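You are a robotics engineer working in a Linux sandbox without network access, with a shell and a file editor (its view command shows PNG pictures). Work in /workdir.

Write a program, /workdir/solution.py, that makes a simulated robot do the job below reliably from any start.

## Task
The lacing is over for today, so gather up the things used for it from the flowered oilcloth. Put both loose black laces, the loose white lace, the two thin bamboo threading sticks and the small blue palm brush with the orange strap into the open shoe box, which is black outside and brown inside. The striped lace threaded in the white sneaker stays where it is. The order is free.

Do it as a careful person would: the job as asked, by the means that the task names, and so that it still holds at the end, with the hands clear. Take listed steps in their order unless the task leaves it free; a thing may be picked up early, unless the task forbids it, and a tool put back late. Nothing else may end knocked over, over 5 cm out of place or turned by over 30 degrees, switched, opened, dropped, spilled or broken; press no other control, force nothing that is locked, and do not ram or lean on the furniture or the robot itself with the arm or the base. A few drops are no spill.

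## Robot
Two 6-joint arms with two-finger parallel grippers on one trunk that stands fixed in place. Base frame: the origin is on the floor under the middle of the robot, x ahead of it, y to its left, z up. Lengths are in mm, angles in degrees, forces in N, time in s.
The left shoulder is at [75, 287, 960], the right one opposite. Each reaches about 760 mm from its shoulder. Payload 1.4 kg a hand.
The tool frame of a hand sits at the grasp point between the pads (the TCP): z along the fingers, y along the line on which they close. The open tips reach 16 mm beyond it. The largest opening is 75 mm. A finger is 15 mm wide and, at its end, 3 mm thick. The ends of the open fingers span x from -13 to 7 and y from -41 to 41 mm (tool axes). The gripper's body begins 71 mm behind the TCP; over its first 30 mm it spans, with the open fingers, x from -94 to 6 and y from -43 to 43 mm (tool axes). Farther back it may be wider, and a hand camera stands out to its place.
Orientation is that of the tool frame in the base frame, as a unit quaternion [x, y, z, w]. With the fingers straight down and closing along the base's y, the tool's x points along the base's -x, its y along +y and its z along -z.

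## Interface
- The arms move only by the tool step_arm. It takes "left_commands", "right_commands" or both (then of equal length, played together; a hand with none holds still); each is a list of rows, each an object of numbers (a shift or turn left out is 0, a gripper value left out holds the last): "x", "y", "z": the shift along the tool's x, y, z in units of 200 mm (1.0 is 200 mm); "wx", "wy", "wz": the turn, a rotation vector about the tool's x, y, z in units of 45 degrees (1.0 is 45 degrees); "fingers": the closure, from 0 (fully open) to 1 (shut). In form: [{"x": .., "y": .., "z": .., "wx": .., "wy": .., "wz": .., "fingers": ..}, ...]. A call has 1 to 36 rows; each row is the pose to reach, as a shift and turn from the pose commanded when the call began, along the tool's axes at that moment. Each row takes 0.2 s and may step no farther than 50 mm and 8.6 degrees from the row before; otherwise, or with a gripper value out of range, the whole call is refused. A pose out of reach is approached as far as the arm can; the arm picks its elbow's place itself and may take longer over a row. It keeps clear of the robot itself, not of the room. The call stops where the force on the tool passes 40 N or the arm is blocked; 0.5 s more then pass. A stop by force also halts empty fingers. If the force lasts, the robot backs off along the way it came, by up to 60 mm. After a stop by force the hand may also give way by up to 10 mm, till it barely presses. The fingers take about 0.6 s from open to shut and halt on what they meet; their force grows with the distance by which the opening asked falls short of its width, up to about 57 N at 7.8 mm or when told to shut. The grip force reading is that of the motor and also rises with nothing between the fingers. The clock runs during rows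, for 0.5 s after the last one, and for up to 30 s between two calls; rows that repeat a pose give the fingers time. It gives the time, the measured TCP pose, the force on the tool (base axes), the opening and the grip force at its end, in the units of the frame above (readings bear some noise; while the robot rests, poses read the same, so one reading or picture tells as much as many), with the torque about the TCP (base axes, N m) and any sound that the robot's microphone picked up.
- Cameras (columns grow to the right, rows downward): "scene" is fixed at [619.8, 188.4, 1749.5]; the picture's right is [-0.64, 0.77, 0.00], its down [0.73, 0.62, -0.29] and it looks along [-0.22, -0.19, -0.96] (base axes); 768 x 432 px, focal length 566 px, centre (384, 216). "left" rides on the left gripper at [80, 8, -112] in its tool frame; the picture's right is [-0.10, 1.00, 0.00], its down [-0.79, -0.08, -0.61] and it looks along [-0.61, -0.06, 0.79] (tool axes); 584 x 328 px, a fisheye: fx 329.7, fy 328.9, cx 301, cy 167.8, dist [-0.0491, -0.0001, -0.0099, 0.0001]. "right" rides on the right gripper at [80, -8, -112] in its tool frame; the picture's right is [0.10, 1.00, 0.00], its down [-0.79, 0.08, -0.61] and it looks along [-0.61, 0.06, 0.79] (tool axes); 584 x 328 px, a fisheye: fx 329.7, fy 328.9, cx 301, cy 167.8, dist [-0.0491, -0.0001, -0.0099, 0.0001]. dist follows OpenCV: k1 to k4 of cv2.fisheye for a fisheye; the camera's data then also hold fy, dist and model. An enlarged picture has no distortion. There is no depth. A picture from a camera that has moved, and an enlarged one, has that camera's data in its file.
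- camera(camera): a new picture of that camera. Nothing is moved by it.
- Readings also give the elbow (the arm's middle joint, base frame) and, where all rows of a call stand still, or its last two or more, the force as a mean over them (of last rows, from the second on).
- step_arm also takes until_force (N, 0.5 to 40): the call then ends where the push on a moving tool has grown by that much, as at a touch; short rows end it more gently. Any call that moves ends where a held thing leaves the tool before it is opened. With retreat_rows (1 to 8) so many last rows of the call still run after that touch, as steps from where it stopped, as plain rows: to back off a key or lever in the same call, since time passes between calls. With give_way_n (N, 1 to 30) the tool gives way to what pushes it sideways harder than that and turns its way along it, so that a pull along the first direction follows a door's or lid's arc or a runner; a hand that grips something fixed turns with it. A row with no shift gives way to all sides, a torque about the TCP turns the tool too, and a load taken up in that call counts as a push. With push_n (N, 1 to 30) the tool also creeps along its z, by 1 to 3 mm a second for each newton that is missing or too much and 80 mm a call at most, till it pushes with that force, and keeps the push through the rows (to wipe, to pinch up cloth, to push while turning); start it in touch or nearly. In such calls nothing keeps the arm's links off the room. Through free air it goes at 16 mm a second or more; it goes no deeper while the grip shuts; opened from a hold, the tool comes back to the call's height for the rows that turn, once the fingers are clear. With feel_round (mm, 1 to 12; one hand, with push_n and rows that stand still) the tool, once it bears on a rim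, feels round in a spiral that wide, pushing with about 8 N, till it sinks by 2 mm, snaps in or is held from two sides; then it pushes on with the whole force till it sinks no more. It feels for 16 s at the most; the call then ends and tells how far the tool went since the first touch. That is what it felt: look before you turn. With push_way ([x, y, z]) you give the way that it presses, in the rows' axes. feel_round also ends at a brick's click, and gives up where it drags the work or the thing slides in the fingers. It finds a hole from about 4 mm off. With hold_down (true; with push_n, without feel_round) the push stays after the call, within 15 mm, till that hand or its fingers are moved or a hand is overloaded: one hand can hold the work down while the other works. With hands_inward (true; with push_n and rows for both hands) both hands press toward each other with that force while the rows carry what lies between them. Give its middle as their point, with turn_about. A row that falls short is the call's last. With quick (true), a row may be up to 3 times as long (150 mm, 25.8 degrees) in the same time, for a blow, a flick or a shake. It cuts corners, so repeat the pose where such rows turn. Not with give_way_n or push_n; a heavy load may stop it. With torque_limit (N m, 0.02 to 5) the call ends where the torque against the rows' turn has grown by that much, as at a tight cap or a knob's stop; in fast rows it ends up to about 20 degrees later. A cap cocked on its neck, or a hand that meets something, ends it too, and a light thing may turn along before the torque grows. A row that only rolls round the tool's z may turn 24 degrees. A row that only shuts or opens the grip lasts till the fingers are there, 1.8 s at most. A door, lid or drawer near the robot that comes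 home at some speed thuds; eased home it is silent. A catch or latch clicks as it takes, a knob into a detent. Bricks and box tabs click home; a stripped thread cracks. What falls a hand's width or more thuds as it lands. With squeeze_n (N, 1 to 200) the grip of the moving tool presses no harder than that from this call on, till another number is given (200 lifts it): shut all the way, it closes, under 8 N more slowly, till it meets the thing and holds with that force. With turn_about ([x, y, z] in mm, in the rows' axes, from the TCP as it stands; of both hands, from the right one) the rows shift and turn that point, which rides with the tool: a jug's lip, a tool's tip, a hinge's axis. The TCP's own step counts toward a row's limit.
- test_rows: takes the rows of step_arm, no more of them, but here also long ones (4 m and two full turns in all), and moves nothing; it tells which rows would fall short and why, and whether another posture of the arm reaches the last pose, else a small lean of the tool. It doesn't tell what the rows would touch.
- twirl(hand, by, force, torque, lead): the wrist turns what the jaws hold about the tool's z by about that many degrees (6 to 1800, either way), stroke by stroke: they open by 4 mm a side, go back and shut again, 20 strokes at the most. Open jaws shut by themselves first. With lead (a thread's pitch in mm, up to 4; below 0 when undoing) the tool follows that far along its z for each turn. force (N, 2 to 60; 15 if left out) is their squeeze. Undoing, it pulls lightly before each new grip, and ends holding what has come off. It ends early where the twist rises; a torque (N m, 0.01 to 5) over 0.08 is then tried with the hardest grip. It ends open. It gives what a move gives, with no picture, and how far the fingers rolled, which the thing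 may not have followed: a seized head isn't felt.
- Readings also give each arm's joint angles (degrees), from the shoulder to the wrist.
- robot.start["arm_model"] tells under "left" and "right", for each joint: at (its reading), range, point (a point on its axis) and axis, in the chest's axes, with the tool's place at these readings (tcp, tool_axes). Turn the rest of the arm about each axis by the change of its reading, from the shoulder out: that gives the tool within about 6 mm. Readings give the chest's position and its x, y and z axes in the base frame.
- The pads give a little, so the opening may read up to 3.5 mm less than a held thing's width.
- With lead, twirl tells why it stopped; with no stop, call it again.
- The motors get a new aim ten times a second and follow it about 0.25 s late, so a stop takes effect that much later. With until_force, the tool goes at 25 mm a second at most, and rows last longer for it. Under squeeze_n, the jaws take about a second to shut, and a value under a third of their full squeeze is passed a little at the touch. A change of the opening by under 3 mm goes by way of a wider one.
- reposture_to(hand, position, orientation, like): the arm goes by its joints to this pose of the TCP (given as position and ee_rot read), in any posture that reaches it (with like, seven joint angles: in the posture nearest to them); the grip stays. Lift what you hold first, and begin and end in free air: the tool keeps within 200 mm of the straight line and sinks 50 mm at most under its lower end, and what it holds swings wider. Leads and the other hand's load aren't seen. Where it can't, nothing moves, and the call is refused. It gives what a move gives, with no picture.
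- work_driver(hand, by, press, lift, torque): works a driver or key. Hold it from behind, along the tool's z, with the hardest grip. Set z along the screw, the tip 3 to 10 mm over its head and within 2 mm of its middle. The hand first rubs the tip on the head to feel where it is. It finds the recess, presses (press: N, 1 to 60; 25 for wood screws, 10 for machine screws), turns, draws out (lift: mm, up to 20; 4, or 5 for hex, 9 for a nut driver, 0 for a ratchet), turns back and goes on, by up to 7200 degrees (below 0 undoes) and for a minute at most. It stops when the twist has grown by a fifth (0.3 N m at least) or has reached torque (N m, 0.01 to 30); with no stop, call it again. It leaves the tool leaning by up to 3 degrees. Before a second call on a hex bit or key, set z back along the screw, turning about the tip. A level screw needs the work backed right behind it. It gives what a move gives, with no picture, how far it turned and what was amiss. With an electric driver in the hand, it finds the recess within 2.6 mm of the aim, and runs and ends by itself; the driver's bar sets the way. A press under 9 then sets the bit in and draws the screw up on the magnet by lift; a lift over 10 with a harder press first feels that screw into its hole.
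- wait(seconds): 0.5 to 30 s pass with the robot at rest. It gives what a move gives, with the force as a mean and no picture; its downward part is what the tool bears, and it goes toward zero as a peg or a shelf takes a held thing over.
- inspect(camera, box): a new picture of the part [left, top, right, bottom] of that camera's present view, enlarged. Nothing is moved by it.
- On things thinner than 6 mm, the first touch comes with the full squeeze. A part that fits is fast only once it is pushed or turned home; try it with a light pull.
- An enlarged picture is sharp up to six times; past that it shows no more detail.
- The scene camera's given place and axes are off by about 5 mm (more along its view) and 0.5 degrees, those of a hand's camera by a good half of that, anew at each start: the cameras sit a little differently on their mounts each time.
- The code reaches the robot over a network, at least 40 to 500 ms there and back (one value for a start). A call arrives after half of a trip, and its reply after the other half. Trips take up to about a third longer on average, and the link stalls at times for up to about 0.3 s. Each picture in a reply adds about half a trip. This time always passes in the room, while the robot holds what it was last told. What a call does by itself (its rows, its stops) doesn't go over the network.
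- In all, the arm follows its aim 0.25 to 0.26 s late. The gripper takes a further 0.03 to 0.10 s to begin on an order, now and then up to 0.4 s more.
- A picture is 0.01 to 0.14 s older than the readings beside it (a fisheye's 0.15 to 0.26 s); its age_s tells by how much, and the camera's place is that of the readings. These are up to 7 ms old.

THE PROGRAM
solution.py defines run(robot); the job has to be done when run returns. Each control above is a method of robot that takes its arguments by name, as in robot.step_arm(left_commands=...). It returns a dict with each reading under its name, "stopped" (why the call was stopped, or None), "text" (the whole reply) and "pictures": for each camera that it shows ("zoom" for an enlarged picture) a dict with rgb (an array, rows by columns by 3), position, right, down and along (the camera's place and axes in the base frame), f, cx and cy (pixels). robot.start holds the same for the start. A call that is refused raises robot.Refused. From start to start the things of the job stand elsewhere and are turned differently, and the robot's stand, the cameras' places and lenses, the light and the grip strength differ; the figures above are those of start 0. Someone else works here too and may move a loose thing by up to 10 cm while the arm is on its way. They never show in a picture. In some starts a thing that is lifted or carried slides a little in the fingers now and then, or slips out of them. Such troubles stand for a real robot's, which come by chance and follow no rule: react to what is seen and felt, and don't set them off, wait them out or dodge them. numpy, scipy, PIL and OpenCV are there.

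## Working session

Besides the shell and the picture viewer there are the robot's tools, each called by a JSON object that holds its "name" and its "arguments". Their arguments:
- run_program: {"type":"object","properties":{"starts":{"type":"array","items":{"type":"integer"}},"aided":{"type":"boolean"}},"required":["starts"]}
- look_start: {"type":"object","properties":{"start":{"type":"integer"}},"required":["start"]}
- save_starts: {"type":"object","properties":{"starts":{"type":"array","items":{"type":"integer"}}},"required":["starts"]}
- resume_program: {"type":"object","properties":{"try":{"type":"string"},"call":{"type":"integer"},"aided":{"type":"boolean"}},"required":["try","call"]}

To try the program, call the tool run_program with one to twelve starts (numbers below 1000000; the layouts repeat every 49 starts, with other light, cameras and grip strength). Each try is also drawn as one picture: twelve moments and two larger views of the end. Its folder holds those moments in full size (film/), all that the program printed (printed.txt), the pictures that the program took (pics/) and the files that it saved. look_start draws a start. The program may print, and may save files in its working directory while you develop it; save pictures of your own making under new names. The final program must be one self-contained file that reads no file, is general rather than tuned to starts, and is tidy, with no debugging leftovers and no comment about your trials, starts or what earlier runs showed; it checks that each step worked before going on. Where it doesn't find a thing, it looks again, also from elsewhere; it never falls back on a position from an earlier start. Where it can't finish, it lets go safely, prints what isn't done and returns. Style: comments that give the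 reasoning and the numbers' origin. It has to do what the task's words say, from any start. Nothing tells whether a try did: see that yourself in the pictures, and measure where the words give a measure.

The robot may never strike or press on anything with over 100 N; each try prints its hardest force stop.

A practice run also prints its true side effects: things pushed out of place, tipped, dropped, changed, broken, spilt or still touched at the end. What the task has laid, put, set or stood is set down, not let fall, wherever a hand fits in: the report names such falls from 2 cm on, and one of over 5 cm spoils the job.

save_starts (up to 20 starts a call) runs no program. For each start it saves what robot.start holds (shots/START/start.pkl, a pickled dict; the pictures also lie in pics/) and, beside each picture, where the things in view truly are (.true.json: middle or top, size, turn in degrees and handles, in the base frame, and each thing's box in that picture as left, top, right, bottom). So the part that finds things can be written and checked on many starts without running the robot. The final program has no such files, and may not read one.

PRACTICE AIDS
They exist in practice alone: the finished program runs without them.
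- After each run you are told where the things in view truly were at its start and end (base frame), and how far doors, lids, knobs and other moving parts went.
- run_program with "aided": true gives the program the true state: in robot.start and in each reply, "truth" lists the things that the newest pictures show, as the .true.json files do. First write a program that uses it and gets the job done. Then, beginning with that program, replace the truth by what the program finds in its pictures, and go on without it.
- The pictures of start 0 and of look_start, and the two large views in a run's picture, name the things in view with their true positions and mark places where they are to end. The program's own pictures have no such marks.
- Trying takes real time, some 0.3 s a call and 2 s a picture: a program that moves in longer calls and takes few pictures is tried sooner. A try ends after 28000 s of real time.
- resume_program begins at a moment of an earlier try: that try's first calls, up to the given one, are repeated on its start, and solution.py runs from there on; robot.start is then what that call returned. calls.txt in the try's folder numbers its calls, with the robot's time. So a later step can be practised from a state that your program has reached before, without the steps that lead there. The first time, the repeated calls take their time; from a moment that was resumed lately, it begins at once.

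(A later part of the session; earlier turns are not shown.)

```bash
cd /workdir && cat src/a_head.py src/b_pictures.py src/c_box.py
```

```text
"""Gather the laces, the threading sticks and the palm brush into the shoe box.

The scene camera gives a map of the oilcloth, and all places are reckoned in that map. The
arms' readings are off by millimetres and degrees, so before each grasp the hand's camera is
located against the cloth's flowers, and the thing is found anew in that same picture.
Lengths are in mm and angles in degrees.
"""
import cv2
import numpy as np
from scipy import ndimage
from scipy.optimize import least_squares, minimize
from scipy.spatial.transform import Rotation

# The sizes of the furniture and of the things, as measured on them.
TABLE = 720.0
RIM = TABLE + 116
BOX_HALF = np.array([155.5, 95.5])
WALL = 3.0
BRUSH_SIZE = (82.0, 50.0, 29.0)
STICK_LENGTHS = (170.0, 115.0)
CORD = 4.0  # the thickness of a stick, and nearly that of a lace

# The map has a pixel a millimetre, rows along x and columns along y, and covers the arms' reach.
ORIGIN = np.array([170.0, -480.0])
SHAPE = (680, 960)
GRID = np.dstack(np.indices(SHAPE)).astype(np.float32) + ORIGIN.astype(np.float32)

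# Heights of the fingertips: just clear of the rim, and clear of it even with the worst reading (25 mm off).
CLEAR = RIM + 35
TRAVEL = RIM + 65

OPENING = 75.0
TIP = np.array([1.0, 0.0, 16.0])  # the middle of the fingers' ends in the tool frame
CAMERA = np.array([80.0, 0.0, -112.0])
UP = np.array([0.0, 0.0, 1.0])
DOWN = np.diag([-1.0, 1.0, -1.0])  # the tool's axes with the fingers straight down


class Setback(Exception):
    """A step did not work; the job goes on with a new look."""


def heading(angle):
    angle = np.radians(angle)
    return np.stack([np.cos(angle), np.sin(angle)], -1)


def bearing(vector):
    return np.degrees(np.arctan2(vector[..., 1], vector[..., 0]))


def wrap(angle, period=360):
    return (angle + period / 2) % period - period / 2


def at_height(xy, z):
    xy = np.asarray(xy, float)
    return np.concatenate([xy, np.broadcast_to(np.asarray(z, float)[..., None], xy.shape[:-1] + (1,))], -1)


def combinations(*values):
    """All combinations of the values, as one flat array for each."""
    return [grid.ravel() for grid in np.meshgrid(*values, indexing="ij")]


def tool_axes(yaw, pitch, lean=0.0):
    """Fingers down, then pitched forward about the closing line, leant so that this line slopes, and yawed."""
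    angles = np.stack(np.broadcast_arrays(yaw, lean, -np.asarray(pitch)), -1)
    return Rotation.from_euler("ZXY", angles, degrees=True).as_matrix() @ DOWN


# ---------------------------------------------------------------- pictures

def blur(image, sigma):
    return cv2.GaussianBlur(image.astype(np.float32), (0, 0), sigma).reshape(image.shape)


def disc(radius):
    return cv2.getStructuringElement(cv2.MORPH_ELLIPSE, (2 * radius + 1,) * 2)


def grow(mask, radius):
    """The mask widened by so many pixels, or narrowed if the number is negative."""
    step = cv2.dilate if radius > 0 else cv2.erode
    return step(mask.astype(np.uint8), disc(abs(radius))) > 0


def hull_mask(pixels, shape):
    """The convex hull of points given as (column, row)."""
    mask = np.zeros(shape, np.uint8)
    cv2.fillConvexPoly(mask, cv2.convexHull(np.clip(np.round(pixels), -9999, 9999).astype(np.int32)), 1)
    return mask > 0


def sample(image, xy):
    """A map's values at points of the base frame; 0 off the map."""
    return ndimage.map_coordinates(image, np.moveaxis(xy - ORIGIN, -1, 0), np.float32, order=1)


def blobs(mask, least):
    """The mask's connected parts with at least so many pixels, the largest first."""
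    _, labels, stats, _ = cv2.connectedComponentsWithStats(mask.astype(np.uint8))
    areas = stats[1:, cv2.CC_STAT_AREA]
    return [labels == k + 1 for k in np.argsort(-areas) if areas[k] >= least]


class Picture:
    """An enlarged picture, which is free of distortion, with its camera's place."""

    def __init__(self, data):
        # In logarithms, shade and exposure shift all channels alike; the 10 tames the grain in the dark.
        self.log = np.log(data["rgb"].astype(np.float32) + 10)
        self.usable = np.ones(self.log.shape[:2], bool)
        self.position = np.array(data["position"], float)
        self.axes = Rotation.from_matrix(np.c_[data["right"], data["down"], data["along"]]).as_matrix()
        self.lens = np.array([[data["f"], 0, data["cx"] - 0.5], [0, data["f"], data["cy"] - 0.5], [0, 0, 1]])

    def project(self, points):
        rays = (points - self.position) @ self.axes @ self.lens.T
        return rays[..., :2] / np.maximum(rays[..., 2:], 1.0)

    def top(self, z=TABLE):
        """The picture as seen from above, true to scale for what lies at height z."""
        plane = self.axes.T @ np.c_[[0, 1, 0], [1, 0, 0], at_height(ORIGIN, z) - self.position]
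        flags = cv2.INTER_LINEAR | cv2.WARP_INVERSE_MAP
        pixels_a_mm = self.lens[0, 0] / max(self.position[2] - z, 50)
        log = blur(self.log, max(0.4 * pixels_a_mm, 0.5))
        log, usable = (cv2.warpPerspective(image, self.lens @ plane, SHAPE[::-1], flags=flags)
                       for image in (log, self.usable.astype(np.float32)))
        # Beyond 60 degrees from the vertical a picture is too much foreshortened.
        offset = GRID - self.position[:2].astype(np.float32)
        steep = cv2.magnitude(offset[..., 0], offset[..., 1]) < 1.75 * (self.position[2] - z)
        ahead = offset @ self.axes[:2, 2] + (z - self.position[2]) * self.axes[2, 2] > 0
        return Top(log, (usable > 0.99) & steep & ahead, self.position.copy())


class Top:
    """A view from above: log colours, where they are known, and the place they were seen from."""

    def __init__(self, log, seen, eye):
        self.log, self.seen, self.eye = log, seen, eye
        self.light = log.mean(2)
        self.pink = log[..., 0] - log[..., 1]
        self.yellow = log[..., 1] - log[..., 2]

    def smooth(self, image, sigma):
        return blur(image * self.seen, sigma) / (blur(self.seen, sigma) + 1e-4)

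    def pattern(self):
        """The cloth's print: colour detail of 1 to 6 mm, which shade and colour cast leave alone."""
        return np.dstack([(self.smooth(c, 1) - self.smooth(c, 6)) * self.seen for c in (self.pink, self.yellow)])

    def without(self, mask):
        return Top(self.log, self.seen & ~mask, self.eye)


def stitch(pictures, z):
    """One view from overlapping tiles; each has its own exposure, so they are faded into each other."""
    total, weights = 0, 1e-6
    for picture in pictures:
        top = picture.top(z)
        weight = np.minimum(cv2.distanceTransform(top.seen.astype(np.uint8), cv2.DIST_L2, 3), 25) ** 2
        total, weights = total + top.log * weight[..., None], weights + weight
    return Top(total / weights[..., None], weights > 0.5, pictures[0].position)


def match_patches(view, pattern, reach):
    """Pairs of places: where 36 mm patches of the view seem to lie, and where the map has them."""
    own, half, found = view.pattern(), 18, []
    whole = cv2.blur(view.seen.astype(np.float32), (2 * half + 1,) * 2) > 0.9
    edge = half + reach
    step = int(np.clip(np.sqrt(whole.sum() / 200), 8, 24))
    for i, j in np.argwhere(whole[edge:-edge:step, edge:-edge:step]) * step + edge:
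        patch = own[i - half:i + half + 1, j - half:j + half + 1]
        if patch.std() < 0.006:  # bare cloth
            continue
        fit = cv2.matchTemplate(pattern[i - edge:i + edge + 1, j - edge:j + edge + 1], patch, cv2.TM_CCOEFF_NORMED)
        a, b = np.unravel_index(fit.argmax(), fit.shape)
        if fit[a, b] > 0.55 and 0 < min(a, b) and max(a, b) < 2 * reach:
            peak = [0.5 * (low - high) / (low + high - 2 * mid - 1e-9)
                    for low, mid, high in (fit[a - 1:a + 2, b], fit[a, b - 1:b + 2])]
            found.append([(i, j), (i + a - reach + peak[0], j + b - reach + peak[1])])
    return np.reshape(found, (-1, 2, 2)) + ORIGIN


def locate(picture, tcp, error, pattern, box):
    """Fit the hand's pose error (a shift, and a turn about the TCP) so that its picture falls on the map.

    Returns the error, or None if too few patches agree; the picture's camera is corrected by it, or
    by the error known before.
    """
    position, axes, known = picture.position, picture.axes, error

    def correct(error):
        turn = Rotation.from_rotvec(error[3:], degrees=True).as_matrix()
        picture.position, picture.axes = tcp + error[:3] + turn @ (position - tcp), turn @ axes

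    def misses(error):
        correct(error)
        ways = rays @ picture.axes.T
        return (picture.position + ways * (TABLE - picture.position[2]) / ways[:, 2:])[:, :2] - pairs[:, 1]

    def cost(error):
        # The weak pull to the known error settles what a small patch of cloth leaves open.
        return np.r_[misses(error).ravel(), (error - known) / [10, 10, 10, 3, 3, 3]]

    # 6 degrees at 250 mm plus both cameras' errors make up to 45 mm; each round narrows the search.
    for reach, scales in ((45, (8, 3, 1)), (10, (2, 0.7)), (4, (0.7,))):
        correct(error)
        pairs = match_patches(picture.top().without(box.hides(picture.position)), pattern, reach)
        if len(pairs) < 8:
            break
        rays = (at_height(pairs[:, 0], TABLE) - picture.position) @ picture.axes
        for scale in scales:
            error = least_squares(cost, error, loss="cauchy", f_scale=scale).x
    else:
        agree = np.linalg.norm(misses(error), axis=1) < 1.2
        if agree.sum() >= 20 and agree.mean() > 0.5:
            return error
    correct(known)
    return None


# ---------------------------------------------------------------- the box

class Box:
    def __init__(self, centre, yaw):
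        self.centre, self.yaw = np.array(centre, float), yaw
        self.axes = heading(np.array([yaw, yaw + 90]))

    def place(self, local):
        return self.centre + local @ self.axes

    def corners(self):
        return self.place(BOX_HALF * [[1, 1], [1, -1], [-1, -1], [-1, 1]])

    def outside(self, xy):
        """The distance from the walls' outer faces, negative within them."""
        beyond = np.abs((xy - self.centre) @ self.axes.T) - BOX_HALF
        return np.linalg.norm(np.maximum(beyond, 0), axis=-1) + np.minimum(beyond.max(-1), 0)

    def clearance(self, points, inside):
        """The least distance to the walls, for sets of points that come down inside or outside them."""
        level = self.outside(points[..., :2])
        level, above = -level - WALL if inside else level, points[..., 2] - RIM
        return np.where((level > 0) & (above > 0), np.hypot(level, above), np.maximum(level, above)).min(-1)

    def hides(self, eye, margin=3):
        """The part of the table that the box covers or hides from this place."""
        corners = self.corners()
        spread = (eye[2] - TABLE) / max(eye[2] - RIM, 10)
        outline = np.r_[corners, eye[:2] + (corners - eye[:2]) * spread]
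        return grow(hull_mask((outline - ORIGIN)[:, ::-1], SHAPE), margin)


class RimView:
    """The scene at the rim's height, where the box's brown inside is a rectangle of known size."""

    def __init__(self, view):
        brown = view.pink + view.yellow
        brown = np.where(view.seen, brown - np.median(brown[view.seen]), 0)
        self.brown, self.light, self.seen = blur(np.clip(brown, -0.2, 0.6), 1.2), blur(view.light, 1.2), view.seen

    def support(self, box):
        """The share of the rim that shows: as a step in brightness where it is lit, and in colour where it is not."""
        normals = np.repeat([[1, 0], [-1, 0], [0, 1], [0, -1]], 40, axis=0)
        edge = (normals + np.tile(np.linspace(-0.92, 0.92, 40), 4)[:, None] * np.abs(normals[:, ::-1])) * BOX_HALF
        places = box.place(edge + np.array([-3.5, 1.5])[:, None, None] * normals)
        brown, light = sample(self.brown, places), sample(self.light, places)
        step = np.maximum(brown[0] - brown[1], 0) / 0.3 + np.abs(light[0] - light[1]) * (brown[0] > brown[1] - 0.05)
        return (np.tanh(step) * (sample(self.seen, places[1]) > 0.99)).mean()

    def find_box(self):
        small = cv2.resize(self.brown, None, fx=0.25, fy=0.25, interpolation=cv2.INTER_AREA)
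        offsets = (np.dstack(np.indices((101, 101))) - 50) * 4.0
        guesses = []
        for yaw in range(0, 180, 4):
            level = Box((0, 0), yaw).outside(offsets)
            inner, outer = (-18 < level) & (level < 0), (0 < level) & (level < 12)
            fit = cv2.filter2D(small, -1, (inner / inner.sum() - outer / outer.sum()).astype(np.float32))
            guesses.append((fit.max(), *(ORIGIN + 4 * np.array(np.unravel_index(fit.argmax(), fit.shape)) + 1.5), yaw))

        def refine(start):
            simplex = start + np.r_[np.zeros((1, 3)), np.diag([4, 4, 1.5])]
            pose = minimize(lambda pose: -self.support(Box(pose[:2], pose[2])), start, method="Nelder-Mead",
                            options={"initial_simplex": simplex, "xatol": 0.05}).x
            return Box(pose[:2], pose[2])

        box = max((refine(np.array(guess[1:])) for guess in sorted(guesses)[-6:]), key=self.support)
        # An arm may hide up to half of the outline.
        return box if self.support(box) > 0.45 else None
```

```bash
cd /workdir && cat src/d_things.py
```

```text
# ---------------------------------------------------------------- the things on the cloth

def usual(view, image, size):
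    """The median of the surroundings: what the bare cloth looks like there, in light or shade."""
    known = view.seen.astype(np.uint8)
    if not known.any():
        return image
    nearest = ndimage.distance_transform_edt(known[::4, ::4] == 0, return_distances=False, return_indices=True)
    small = ndimage.median_filter(cv2.blur(image, (3, 3))[::4, ::4][tuple(nearest)], size // 8 * 2 + 1)
    return cv2.resize(small, SHAPE[::-1], interpolation=cv2.INTER_LINEAR)


def find_cloth(view, box):
    """The oilcloth: the rectangle round the chain of pink flowers that surrounds the box."""
    pattern = view.pattern()
    bright = view.light > np.percentile(view.light[view.seen], 90) - 0.7
    flowers = grow(grow((pattern[..., 0] > 0.025) & (pattern[..., 1] < 0.005) & bright & grow(view.seen, -4), -1), 1)
    chain = blobs(grow(flowers, 40) | (box.outside(GRID) < 60), 1)[0]
    places = GRID[flowers & chain]
    return ((GRID >= places.min(0) - 4) & (GRID <= places.max(0) + 4)).all(2)


def find_sneaker(view):
    """The sneaker's surroundings: 160 mm round its eyelets, the only strong yellow on the table."""
    strong = (blur(view.yellow, 0.7) > 0.8) & (np.abs(blur(view.pink, 0.7)) < 0.15) & view.seen
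    strong &= view.light > usual(view, view.light, 72) - 1
    for group in blobs(grow(strong, 20), 1)[:1]:
        if len(blobs(strong & group, 10)) >= 3:
            return np.linalg.norm(GRID - GRID[strong & group].mean(0), axis=2) < 160
    return np.zeros(SHAPE, bool)


def blue_parts(view):
    """Deep blue: red is little more than half of blue."""
    return (blur(view.pink + view.yellow, 1) < -0.55) & view.seen


def orange_parts(view):
    """Strong orange: red is over twice blue, and well over green."""
    return (blur(view.pink + view.yellow, 1) > 0.75) & (blur(view.pink, 1) > 0.2) & view.seen


def brush_parts(view):
    return blue_parts(view) | orange_parts(view)


def yellow_parts(view):
    yellow = view.smooth(view.yellow, 1)
    return (cv2.morphologyEx(yellow, cv2.MORPH_TOPHAT, disc(5)) > 0.06) & view.seen


def white_cords(view):
    """White lace: thin lines that are lighter than their own shadows, and bluer than the cream cloth."""
    pink, warm = blur(view.pink, 1), blur(view.pink + view.yellow, 1)
    # The print's lilacs are bluer too, but they are also pinker.
    cool = (usual(view, warm, 72) - warm > 0.03) & (pink - usual(view, pink, 72) < 0.015)
    raised = cv2.morphologyEx(blur(view.light, 0.7), cv2.MORPH_TOPHAT, disc(4)) > 0.12
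    pale = view.light > usual(view, view.light, 72) - 0.6
    return cool & raised & pale & grow(view.seen, -4) & ~grow(blue_parts(view), 6)


def black_cords(view):
    """Black lace: lines and bundles under 19 mm wide with less than 0.4 of the light beside them, or 0.55 in shade."""
    light = np.where(view.seen, blur(view.light, 0.7), 0).astype(np.float32)
    beside = cv2.morphologyEx(light, cv2.MORPH_CLOSE, disc(9))
    dark = beside - light > np.interp(beside, [4, 5], [0.6, 0.9])
    # Shade on the cloth is warmer than the cloth, and the lace is not.
    warm = blur(view.pink + view.yellow, 1)
    return dark & view.seen & (warm < usual(view, warm, 72) + 0.2) & ~grow(blue_parts(view), 6)


def bunches(cords, least):
    """Cord pixels in groups that hang together, each of at least so many pixels, the largest first."""
    groups = [cords & blob for blob in blobs(grow(cords, 3), least)]
    return sorted((group for group in groups if group.sum() >= least), key=np.sum, reverse=True)


def distance_to_line(points, ends):
    way = ends[1] - ends[0]
    share = np.clip((points - ends[0]) @ way / (way @ way), 0, 1)
    return np.linalg.norm(points - ends[0] - share[..., None] * way, axis=-1)


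class Thing:
    """Something that goes into the box; each kind sets the figures that differ."""

    height = 3.0  # above the table, of what the cameras see of it
    slack, overlap = 3, 0.75  # it still lies there if this share of it shows within so many mm
    squeeze = 200  # the full grip
    held = (1.0, 40.0)  # what the opening may read with it between the fingers
    release = OPENING
    hang = 15.0  # how far it may reach below the fingertips
    most_lean = 12.5  # leant farther, the upper finger passes over it
    bulk = 8.0  # what it costs to set a later thing on top of it

    def __init__(self, mask):
        self.mask, self.points = mask, GRID[mask].astype(float)
        self.middle = self.points.mean(0)

    def outline(self, grip):
        """Points round it as it lies, from where it is gripped."""
        return cv2.convexHull(self.points.astype(np.float32))[:, 0] - grip

    def lies_in(self, view):
        """Whether the view shows it where it was found; if little of that place is in view, it is taken to."""
        place = self.mask & grow(view.seen, -6)
        return place.sum() < 0.15 * self.mask.sum() or grow(self.shows(view), self.slack)[place].mean() > self.overlap


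class Brush(Thing):
    name, shows = "blue palm brush", staticmethod(brush_parts)
    height, held, bulk = 19.0, (38.0, 62.0), 60.0

    def __init__(self, mask):
        super().__init__(mask)
        spread, axes = np.linalg.eigh(np.cov(self.points.T))
        # An oval's length is 3.8 times its points' deviation along it.
        self.yaw, (self.width, self.length) = bearing(axes[:, 1]), 3.8 * np.sqrt(spread)
        self.whole = abs(self.length - BRUSH_SIZE[0]) < 12 and abs(self.width - BRUSH_SIZE[1]) < 9

    def grips(self, _):
        """Rows of x, y, yaw, opening and cost. It is longer than the opening, so it is taken across."""
        return np.array([[*self.middle, self.yaw + turn, OPENING, abs(turn)] for turn in (-10, 0, 10)])


class Stick(Thing):
    name, shows = "bamboo stick", staticmethod(yellow_parts)
    height, width, held, release, hang, bulk = CORD / 2, CORD, (0.8, 9.0), 24.0, 50.0, 0.0

    def __init__(self, ends, score, view):
        super().__init__(distance_to_line(GRID, ends) < 1.5)
        self.ends, self.score = ends, score
        self.yaw, self.length = bearing(ends[1] - ends[0]), np.linalg.norm(ends[1] - ends[0])
        # What looks like the short stick may be the long one with an end hidden.
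        ends_show = (sample(view.seen, ends + np.outer([-8, 8], heading(self.yaw))) > 0.99).all()
        long, short = np.abs(self.length - np.array(STICK_LENGTHS)) < 14
        self.whole = long or short and ends_show

    def outline(self, grip):
        half = self.length / 2 if self.whole else STICK_LENGTHS[0] - self.length / 2
        return self.middle + np.outer([-half, half], heading(self.yaw)) - grip

    def grips(self, _):
        """It weighs so little that it can be taken off its middle, where that keeps the hand from the box."""
        return np.array([[*self.middle + shift * heading(self.yaw), self.yaw, 18, abs(shift) / 2]
                         for shift in (-24, -12, 0, 12, 24)])


class Lace(Thing):
    whole, slack, overlap, hang = True, 6, 0.6, 150.0
    squeeze = 20  # a harder pinch squeezes strands out from between the pads

    def outline(self, grip):
        """Its loops droop when it is lifted, which draws them in."""
        return 0.8 * super().outline(grip)

    def grips(self, others):
        """Pinches across all strands near its middle, so that it hangs short, with the fingertips on free cloth."""
        own, ticks = blur(self.mask, 1), np.arange(-130.0, 131, 2)
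        others, corners, found = grow(others & ~grow(self.mask, 4), 3), super().outline(0), []
        for yaw in range(0, 180, 15):
            places = self.middle + ticks[:, None, None] * heading(yaw) + ticks[:, None] * heading(yaw + 90)
            cords, foreign = (cv2.blur(sample(image, places), (1, 9)) for image in (own, others))
            farthest = np.linalg.norm(places[:, :, None] - corners, axis=-1).max(-1)
            options = []
            for gap in (35, 48, 61, OPENING):
                beyond = np.abs(np.arange(-70, 71, 2)) - gap / 2
                # A strand makes two samples across. The weights are mm of hanging length.
                caught = ndimage.convolve1d(cords, (beyond < -4) / 2, mode="constant")
                missed = ndimage.convolve1d(cords, np.interp(beyond, [-7, -3, 8, 30], [0, 0.5, 0.5, 0]), mode="constant")
                fouled = ndimage.convolve1d(foreign, (beyond < 8) / 2, mode="constant")
                cost = farthest + 25 * missed + 60 * fouled - 10 * np.minimum(caught, 4) + 0.1 * gap + 999 * (caught < 1)
                options.append((cost, gap))
            for cost, gap in options:
                best = (cost == ndimage.minimum_filter(cost, 9)) & (cost < min(cost.min() + 40, 900))
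                found += [[*place, yaw, gap, value] for place, value in zip(places[best], cost[best])]
        found = np.reshape(found, (-1, 5))
        return found[np.argsort(found[:, 4])[:80]]


class WhiteLace(Lace):
    name, shows = "white lace", staticmethod(white_cords)
    height = 8.0


class BlackLace(Lace):
    name, shows = "black lace", staticmethod(black_cords)
    release = 55.0


def find_brushes(view):
    """Blue blobs of about the brush's size with the orange strap across them."""
    blue, orange, found = blue_parts(view), orange_parts(view), []
    for blob in blobs(grow(grow(blue, 10), -10), 600):
        body = grow(grow((blue | orange) & grow(blob, 3), -1), 1)
        if (body & orange).sum() > 60 and (body & blue).sum() > 300:
            found.append(Brush(hull_mask(np.argwhere(body)[:, ::-1], SHAPE)))
    return [brush for brush in found if brush.length < BRUSH_SIZE[0] + 25]


def find_white_laces(view):
    """The coil shows 1600 pixels and more; glints along edges make under 600."""
    return [WhiteLace(bunch) for bunch in bunches(white_cords(view), 900)[:1]]


def find_black_laces(view):
    """A hank shows about 3000 pixels, and the free end of the sneaker's lace under 1500."""
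    laces = []
    for bunch in bunches(black_cords(view), 1600):
        points = GRID[bunch]
        if len(points) < 4500:
            laces.append(BlackLace(bunch))
            continue
        # Two hanks that touch are parted into two compact halves, starting along their longest extent.
        way = np.linalg.eigh(np.cov(points.T))[1][:, 1]
        first = (points - points.mean(0)) @ way < 0
        for _ in range(10):
            distances = [np.linalg.norm(points - points[part].mean(0), axis=1) for part in (first, ~first)]
            first = distances[0] < distances[1]
        for part in (first, ~first):
            mask = np.zeros(SHAPE, bool)
            mask[bunch] = part
            laces.append(BlackLace(bunches(mask, 1)[0]))
    return laces


def yellow_ridge(strips):
    """For rows of yellowness across a line: 1 where it is 0.12 yellower than 5 mm to both sides."""
    beside = np.maximum(np.roll(strips, 5, -1), np.roll(strips, -5, -1))
    return np.clip((strips - beside) / 0.12, -0.3, 1)


def trace_stick(yellow, seen, middle, yaw):
    """Fit a line to the ridge near this guess and follow it to both ends; gives the ends and the ridge's strength."""
    along, across = np.arange(-180.0, 181), np.arange(-9.0, 10)
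    for _ in range(3):
        way, side = heading(yaw), heading(yaw + 90)
        places = middle + along[:, None, None] * way + across[:, None] * side
        strips = ndimage.uniform_filter1d(sample(yellow, places), 5, axis=0)
        ridge = yellow_ridge(strips)[:, 6:13] * (sample(seen, places[:, 9]) > 0.99)[:, None]
        strength = ridge[:, 2:5].max(1)
        # The stick is the stretch with the greatest sum of what the ridge has above 0.4.
        total = np.r_[0, np.cumsum(strength - 0.4)]
        last = np.argmax(total - np.minimum.accumulate(total))
        first = np.argmin(total[:last + 1])
        if last - first < 40:
            return None, 0
        weights = np.maximum(strips[first:last, 6:13] - strips[first:last, 6:13].mean(1, keepdims=True), 0) + 1e-6
        offsets = weights @ across[6:13] / weights.sum(1)
        slope, shift = np.polyfit(along[first:last], offsets, 1, w=np.maximum(strength[first:last], 0.01))
        ends = np.array([middle + s * way + (shift + slope * s) * side for s in along[[first, last - 1]]])
        middle, yaw = ends.mean(0), bearing(ends[1] - ends[0])
    return ends, strength[first:last].mean()


def find_sticks(view):
    """Straight yellow lines of 60 mm and more; the print's yellow leaves are shorter than 35 mm."""
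    if view.seen.sum() < 500:
        return []
    yellow = view.smooth(view.yellow, 1)
    yellow = np.where(view.seen, yellow, view.smooth(view.yellow, 4)).astype(np.float32)
    places = GRID[view.seen]
    centre = (places.min(0) + places.max(0)) / 2
    half = int(np.linalg.norm(np.ptp(places, axis=0)) / 2) + 1
    both, guesses = np.dstack([yellow, view.seen.astype(np.float32)]), []
    for yaw in range(0, 180, 3):
        way, side = heading(yaw), heading(yaw + 90)
        corner = centre - half * (way + side)
        turned = cv2.warpAffine(both, np.c_[side, 2 * way, corner - ORIGIN][::-1], (2 * half, half),
                                flags=cv2.INTER_LINEAR | cv2.WARP_INVERSE_MAP)
        ridge = yellow_ridge(cv2.blur(turned[..., 0], (1, 3))) * (turned[..., 1] > 0.99)
        score = cv2.blur(ridge, (1, 35))
        peaks = (score > 0.5) & (score == cv2.dilate(score, np.ones((31, 11))))
        guesses += [(score[i, j], corner + 2 * i * way + j * side, yaw) for i, j in np.argwhere(peaks)]
    sticks = []
    for _, middle, yaw in sorted(guesses, key=lambda guess: -guess[0]):
        if any(distance_to_line(middle, stick.ends) < 8 for stick in sticks):
            continue
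        ends, score = trace_stick(yellow, view.seen, middle, yaw)
        if score > 0.75 and 60 < np.linalg.norm(ends[1] - ends[0]) < STICK_LENGTHS[0] + 25:
            stick = Stick(ends, score, view)
            # Leaves in line with the end of a real stick make a false one that shares this end.
            if all((distance_to_line(stick.points, other.ends) < 4).mean() < 0.2 for other in sticks):
                sticks.append(stick)
    return sticks
```

```bash
cd /workdir && cat src/e_hand.py src/f_plans.py
```

```text
# ---------------------------------------------------------------- the hands

def block(low, high, spacing=14):
    """Points along the edges of a block."""
    ticks = [np.linspace(a, b, int((b - a) / spacing) + 2) for a, b in zip(low, high)]
    points = np.stack(combinations(*ticks), -1)
    return points[(np.isclose(points, low) | np.isclose(points, high)).sum(1) >= 2]


def finger_outline(gap, side):
    """A finger in the tool frame, measured in pictures of it: a wedge that is flat toward the camera."""
    rings = ((16, -5, 3), (-4, -22, 7), (-18, -35, 14), (-32, -50, 22), (-45, -72, 29), (-52, -94, 29), (-63, -94, 29))
    return np.array([(x, side * (gap / 2 + y), z) for z, back, thick in rings
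                     for x in (7, (7 + back) / 2, back) for y in (0, thick)], float)


def hand_outline(gap):
    """Points on the fingers, their rail, the motor, the camera on its stalk, and the wrist."""
    turn = heading(np.arange(0, 360, 30))
    rounds = [at_height(turn * radius + (-44, 0), z)
              for radius, z in ((30, -100), (30, -120), (50, -140), (72, -160), (72, -190))]
    return np.concatenate([finger_outline(gap, -1), finger_outline(gap, 1), block((-94, -44, -85), (6, 44, -63)),
                           block((-94, -16, -108), (-72, 16, -85)), block((-15, -13, -127), (70, 13, -117)),
                           block((70, -25, -136), (102, 25, -106)), *rounds])


def carry_points(points, tips, axes):
    """Points of the tool frame in the base frame, for one pose or many."""
    return tips[..., None, :] + (points - TIP) @ np.swapaxes(axes, -1, -2)


def tip_drop(axes, gap):
    """How far the lowest corner of the fingertips, which are 12 x 3 mm, lies below their middle."""
    return 6 * np.abs(axes[..., 2, 0]) + (gap / 2 + 3) * np.abs(axes[..., 2, 1])


class Hand:
    """One arm. Poses are given as the place of the fingertips and the tool's axes, both in the map."""

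    ZOOM = [110, 0, 490, 190]  # the part of its camera's view from the cloth below it to the fingertips

    def __init__(self, robot, side):
        self.robot, self.side = robot, side
        self.sign = 1 if side == "left" else -1
        self.error = np.zeros(6)
        self.read(robot.start)
        self.aim = (self.tcp, self.tool)
        self.closure = 1 - min(self.gap / OPENING, 1)

        model = robot.start["arm_model"][side]
        base, shoulder, _, elbow, wrist, swing, _ = np.array(model["point"]) + robot.start["chest position"]
        tool, tcp = np.array(model["tool_axes"]), np.array(model["tcp"]) + robot.start["chest position"]
        normal = np.cross(model["axis"][5], model["axis"][1])
        drop = abs((swing - wrist) @ normal)
        self.base = base[:2]
        self.shoulder = (np.linalg.norm(shoulder[:2] - base[:2]), shoulder[2])
        self.links = (np.linalg.norm(elbow - shoulder), np.linalg.norm(wrist - elbow), drop)
        self.hub = tool @ (wrist + normal * ((swing - wrist) @ normal) - tcp)  # where the last two axes meet
        upper, fore = elbow - shoulder, wrist - elbow
        self.elbow_zero = model["at"][3] - np.degrees(np.arccos(upper @ fore / self.links[0] / self.links[1]))
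        self.ranges = np.array(model["range"])[[1, 3, 4, 6]]

    def read(self, reply):
        self.tcp = np.array(reply[self.side + "_position"], float)
        self.tool = Rotation.from_quat(reply[self.side + "_ee_rot"]).as_matrix()
        self.gap = reply[self.side + "_finger_gap"]

    def skew(self):
        return Rotation.from_rotvec(self.error[3:], degrees=True).as_matrix()

    @property
    def axes(self):
        return self.skew() @ self.tool

    @property
    def tips(self):
        return self.tcp + self.error[:3] + self.axes @ TIP

    def as_read(self, tips, axes):
        """What the readings will say when the hand truly has this pose."""
        return tips - axes @ TIP - self.error[:3], self.skew().T @ axes

    def posture(self, tcp, tool):
        """For poses as read: the arm's angles (bearing, pitch, swing, roll) and the room to its joints' ends."""
        hub = tcp + tool @ self.hub
        toward = hub[..., :2] - self.base
        turn = bearing(toward)
        local = Rotation.from_rotvec(-turn[..., None] * UP, degrees=True) * Rotation.from_matrix(tool @ DOWN)
        back, swing, roll = local.as_euler("YXZ", degrees=True).T
        upper, fore, drop = self.links
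        out = np.linalg.norm(toward, axis=-1) + drop * np.sin(np.radians(back)) - self.shoulder[0]
        high = hub[..., 2] + drop * np.cos(np.radians(back)) - self.shoulder[1]
        bend = np.arccos(np.clip((out ** 2 + high ** 2 - upper ** 2 - fore ** 2) / (2 * upper * fore), -1, 1))
        shoulder = np.degrees(np.arctan2(out, high) - np.arctan2(fore * np.sin(bend), upper + fore * np.cos(bend)))
        elbow = np.degrees(bend) + self.elbow_zero
        joints = np.stack([shoulder, elbow, 180 + back - shoulder - elbow, roll], -1)
        room = np.minimum(joints - self.ranges[:, 0], self.ranges[:, 1] - joints).min(-1)
        # A nearly straight elbow leaves no reach for corrections, and a wide swing locks the wrist.
        room = np.minimum(room, np.minimum(np.degrees(bend) - 15, 65 - np.abs(swing)))
        return np.stack([turn, back, swing, roll], -1), room

    def room(self, tips, axes):
        return self.posture(*self.as_read(tips, axes))[1]

    def play(self, poses, **options):
        """Run through poses as read, one a row; a stop by force, a block or a slip is a Setback."""
        for first in range(0, len(poses), 36):
            part, (start, axes) = poses[first:first + 36], self.aim
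            rows = [np.r_[(tcp - start) @ axes / 200, Rotation.from_matrix(axes.T @ tool).as_rotvec(degrees=True) / 45,
                          self.closure] for tcp, tool in part]
            rows = [dict(zip(("x", "y", "z", "wx", "wy", "wz", "fingers"), map(float, row))) for row in rows]
            reply = self.robot.step_arm(**{self.side + "_commands": rows}, **options)
            self.read(reply)
            # An arm that was stopped, or fell short by more than its friction explains, starts from where it is.
            astray = np.linalg.norm(self.tcp - part[-1][0]) > 30 or "out of reach" in reply["text"]
            self.aim = (self.tcp, self.tool) if reply["stopped"] or astray else part[-1]
            if reply["stopped"] or astray:
                raise Setback(f"the {self.side} arm stopped: {reply['stopped'] or 'short of its goal'}")

    def path(self, start, end, step):
        """Rows between two poses as read: straight for the TCP, while the wrist's angles change evenly."""
        angles = [self.posture(*pose)[0] for pose in (start, end)]
        # Easing in and out peaks at 1.57 times the mean pace; a row may turn 8.6 degrees.
        count = int(1.57 * max(np.linalg.norm(end[0] - start[0]) / step, np.abs(angles[1] - angles[0]).sum() / 8)) + 1
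        share = (0.5 - 0.5 * np.cos(np.linspace(0, np.pi, count + 1)[1:]))[:, None]
        between = angles[0] + share * (angles[1] - angles[0])
        tools = (Rotation.from_rotvec(between[:, :1] * UP, degrees=True)
                 * Rotation.from_euler("YXZ", between[:, 1:], degrees=True)).as_matrix() @ DOWN
        return list(zip(start[0] + share * (end[0] - start[0]), tools))

    def move(self, *poses, step=45):
        """Go through the poses, and rest a row so that a picture taken next is not older than the move."""
        rows = [self.aim]
        for pose in poses:
            rows += self.path(rows[-1], self.as_read(*pose), step)
        self.play(rows[1:] + rows[-1:])

    def eased(self, tips, axes):
        """This pose, pitched away from the shoulder as far as needed: high up, the wrist can't point straight down."""
        hinge = at_height(heading(bearing(tips[:2] - self.base) - 90), 0)
        turned = Rotation.from_rotvec(np.arange(0, 61, 2)[:, None] * hinge, degrees=True).as_matrix() @ axes
        return tips, turned[np.minimum(self.room(tips, turned), 4).argmax()]

    def settle(self, tips, axes, within):
        """Get there by the readings: the joints' friction leaves the arm up to 8 mm off, so aim beyond by as much."""
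        tcp, tool = self.as_read(tips, axes)
        for _ in range(7):
            shift, turn = tcp - self.tcp, tool @ self.tool.T
            if np.linalg.norm(shift) < within and Rotation.from_matrix(turn).magnitude() < np.radians(1.5):
                return
            self.play(self.path(self.aim, (self.aim[0] + shift, turn @ self.aim[1]), 20))
            if np.linalg.norm(self.aim[0] - self.tcp) > 20:
                raise Setback(f"something is in the {self.side} hand's way")

    def sink(self, depth):
        """Go straight down by that much at most; True if the hand met something.

        The force reading is too noisy for a light touch, so the sign is that the arm stops following. It
        gives by about 1 mm a newton, so two steps that it doesn't follow press with about 5 N.
        """
        start, heights = self.tcp, [self.tcp[2]]
        while start[2] - self.tcp[2] < depth:
            self.play([(self.aim[0] + at_height(0.5 * (start - self.tcp)[:2], -2.5), self.aim[1])])
            heights.append(self.tcp[2])
            # The first steps may only take up the friction.
            if len(heights) > 4 and heights[-3] - heights[-1] < 1.5:
                return True
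        return False

    def lowest(self):
        """The height of the lower fingertip."""
        return self.tips[2] - tip_drop(self.axes, self.gap)

    def open_to(self, gap, **options):
        self.closure = 1 - gap / OPENING
        self.play([self.aim], **options)

    def rise(self, height):
        """Straight up, the fingers first in their own attitude until they are above the rim."""
        place, axes = self.tips[:2], self.axes
        heights = [z for z in (min(CLEAR, height), height) if z > self.tips[2] + 5]
        if heights:
            self.move(*(self.eased(at_height(place, z), axes) for z in sorted(set(heights))), step=20)

    def travel(self, tips, axes, height=TRAVEL, step=45):
        """Up, across above the box's rim, and down to this pose."""
        self.rise(height)
        self.move(self.eased(at_height(tips[:2], max(height, tips[2])), axes), (tips, axes), step=step)

    def park(self):
        """Beside the table's near corner, where the arm hides nothing from the scene camera."""
        place = np.array([190.0, 430.0 * self.sign, 1000.0])
        if np.linalg.norm(self.tips - place) > 40:
            self.travel(place, tool_axes(45 * self.sign, 10))

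    def picture(self):
        """The hand's view, without the part that its own fingers and their rail cover."""
        picture = Picture(self.robot.inspect(camera=self.side, box=self.ZOOM)["pictures"]["zoom"])
        for part in (finger_outline(self.gap, -1), finger_outline(self.gap, 1), block((-94, -70, -75), (7, 70, -55))):
            covered = hull_mask(picture.project(self.tcp + part @ self.tool.T), picture.usable.shape)
            picture.usable &= ~grow(covered, 12)
        return picture


# ---------------------------------------------------------------- choosing poses

class Plan:
    def __init__(self, hand, tips, yaw, pitch, lean, gap, cost):
        self.hand, self.tips, self.gap, self.cost = hand, tips, gap, cost
        self.yaw, self.pitch, self.lean = yaw, pitch, lean
        self.axes = tool_axes(yaw, pitch, lean)

    def at(self, height):
        return at_height(self.tips[:2], height), self.axes


def cheapest(hands, tips, angles, gaps, cost, fits=None, shifts=(0,)):
    """The cheapest of the poses that a hand reaches, also from above and with the shifts, and that fits.

    Each joint keeps 5 degrees to its end, as the readings may prove that far off.
    """
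    plans, order = [], np.argsort(cost, kind="stable")
    order = order[np.isfinite(cost[order])]
    for hand in hands:
        for first in range(0, len(order), 400):
            part = order[first:first + 400]
            axes = tool_axes(*angles[part].T)
            above = at_height(tips[part, :2], np.maximum(tips[part, 2], CLEAR))
            good = np.all([hand.room(place + shift, axes) > 5 for place in (tips[part], above) for shift in shifts], 0)
            if fits and good.any():
                good[good] = fits(part[good], axes[good])
            if good.any():
                best = part[good.argmax()]
                plans.append(Plan(hand, tips[best], *angles[best], gaps[best], cost[best]))
                break
    return min(plans, key=lambda plan: plan.cost, default=None)


def plan_grasp(hands, box, thing, grips):
    """The most upright way to one of the grips that keeps the hand 5 mm from the box."""
    leans = np.arange(-thing.most_lean, thing.most_lean + 1, 2.5)
    row, flip, pitch, lean = combinations(np.arange(len(grips)), [0, 180], np.arange(-35, 41, 5), leans)
    tips, gaps = at_height(grips[row, :2], TABLE), grips[row, 3]
    outlines = np.array([hand_outline(gap) for gap in grips[:, 3]])

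    def fits(part, axes):
        return box.clearance(carry_points(outlines[row[part]], tips[part], axes), inside=False) > 5

    cost = grips[row, 4] + 0.7 * np.abs(pitch) + 3 * np.abs(lean)
    return cheapest(hands, tips, np.c_[grips[row, 2] + flip, pitch, lean], gaps, cost, fits)


def plan_rake(hands, box, table, thing):
    """How to draw a stick or the brush sideways to where it can be gripped; gives the plan and the shift.

    The shut fingers go in edgewise behind a stick, leant so that only their tips come near the wall.
    Behind the brush they stand 36 mm apart, so that it doesn't turn.
    """
    gap, turn, lead = (0.0, 0, 12.0) if isinstance(thing, Stick) else (36.0, 90, 18.0)
    outline = hand_outline(gap)
    outline = outline[outline[:, 2] < -10]
    for distance, side in zip(*combinations(np.arange(40, 161, 15), [90, -90])):
        way = heading(thing.yaw + side)
        shift, goal = distance * way, thing.middle + distance * way
        if box.outside(thing.points + shift).min() < 8 or sample(table, goal[None])[0] < 1:
            continue
        # A shift that is 12 mm short must do as well.
        if not plan_grasp(hands, box, thing, thing.grips(None) + np.r_[shift - 12 * way, 0, 0, 0]):
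            continue
        # The tips, 6 mm thick together, go into the middle of a narrow gap.
        behind = np.clip(box.outside(thing.middle) / 2 + 2, 5.5, thing.width / 2 + lead)
        flip, pitch, lean = combinations([0, 180], np.arange(-35, 51, 5), np.arange(-40, 41, 2.5))
        tips = np.tile(at_height(thing.middle - behind * way, TABLE), (len(flip), 1))
        plan = cheapest(hands, tips, np.c_[thing.yaw + turn + flip, pitch, lean], np.full(len(flip), gap),
                        np.abs(pitch) + (1 + gap / 10) * np.abs(lean),
                        lambda part, axes: box.clearance(carry_points(outline, tips[part], axes), inside=False) > 5,
                        shifts=(0, at_height(shift + behind * way, 0)))
        if plan:
            return plan, shift + (behind - thing.width / 2) * way
    return None, None


def plan_placing(grasp, box, table, thing, pile):
    """Where and how to lower the held thing into the box: level, clear of the walls, and beside the others."""
    # The pads turn what they grip square to them, so the lean of the grasp doesn't stay with it.
    load = at_height(thing.outline(grasp.tips[:2]), 0) @ tool_axes(grasp.yaw, grasp.pitch) + TIP
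    turns = np.c_[tuple(combinations(box.yaw + np.arange(0, 360, 15), np.arange(-35, 41, 5), np.arange(-24, 25, 6)))]
    axes = tool_axes(*turns.T)
    heights = ((load - TIP) @ np.swapaxes(axes, 1, 2))[..., 2] * (0.1 if isinstance(thing, Lace) else 1)
    lift = np.maximum(-heights.min(1), tip_drop(axes, thing.release))
    fall = lift + heights.mean(1)
    turn_cost = 4 * fall + 0.5 * np.abs(turns[:, 1:]).sum(1) + 0.03 * np.abs(wrap(turns[:, 0] - grasp.yaw))

    spots = np.c_[tuple(combinations(np.arange(-105, 106, 15), np.arange(-48, 49, 8)))]
    spot_cost = sum((bulk * np.exp(-((spots - spot) ** 2).sum(1) / 65 ** 2) for spot, bulk in pile), np.zeros(len(spots)))
    # A box that stands out over the table's edge would tip if the hand pressed on that part.
    spot_cost[sample(table, box.place(spots)) < 1] = np.inf

    # What comes within 12 mm of the rim's height has to keep off the walls: by 8 mm, and better by 24.
    points = carry_points(np.r_[hand_outline(thing.release), load], at_height(np.zeros((len(axes), 2)), lift), axes)
    low = np.where(TABLE + WALL + points[..., 2:] < RIM + 12, points[..., :2] @ box.axes.T, 0)
    extent = np.maximum(low.max(1)[:, None] + spots, -low.min(1)[:, None] - spots)
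    clearance = (BOX_HALF - WALL - extent).min(-1)
    turn, spot = np.nonzero((clearance > 8) & (fall < 18)[:, None])
    cost = turn_cost[turn] + spot_cost[spot] + 0.15 * np.maximum(24 - clearance[turn, spot], 0) ** 2
    tips = at_height(box.place(spots[spot]), TABLE + WALL + lift[turn])
    return cheapest([grasp.hand], tips, turns[turn], np.full(len(turn), thing.release), cost)


def plan_view(hands, box, place, along):
    """A pose from which the hand's camera sees a place beside the box, with its picture's long side along a heading."""
    angles = np.c_[tuple(combinations(np.arange(0, 360, 15), np.arange(-30, 31, 5), np.arange(-20, 21, 10)))]
    axes = tool_axes(*angles.T)
    sight = axes @ [-0.39, 0, 0.92]  # the middle of what the camera sees in front of the fingertips
    eye = at_height(place, TABLE) - 340 * sight
    tips = eye + axes @ (TIP - CAMERA)
    cost = np.degrees(np.arccos(-sight[:, 2])) + 15 * np.abs(heading(angles[:, 0] - along)[:, 0])
    # The line of sight must pass the rim, a third of the way up, no nearer to the box than its foot is.
    past = box.outside(place + (eye[:, :2] - place) / 3) > np.clip(box.outside(place), 25, 60)
    cost[~past | (tips[:, 2] < TRAVEL) | (sight[:, 2] > -0.8)] = np.inf
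    return cheapest(hands, tips, angles, np.full(len(cost), OPENING), cost)
```

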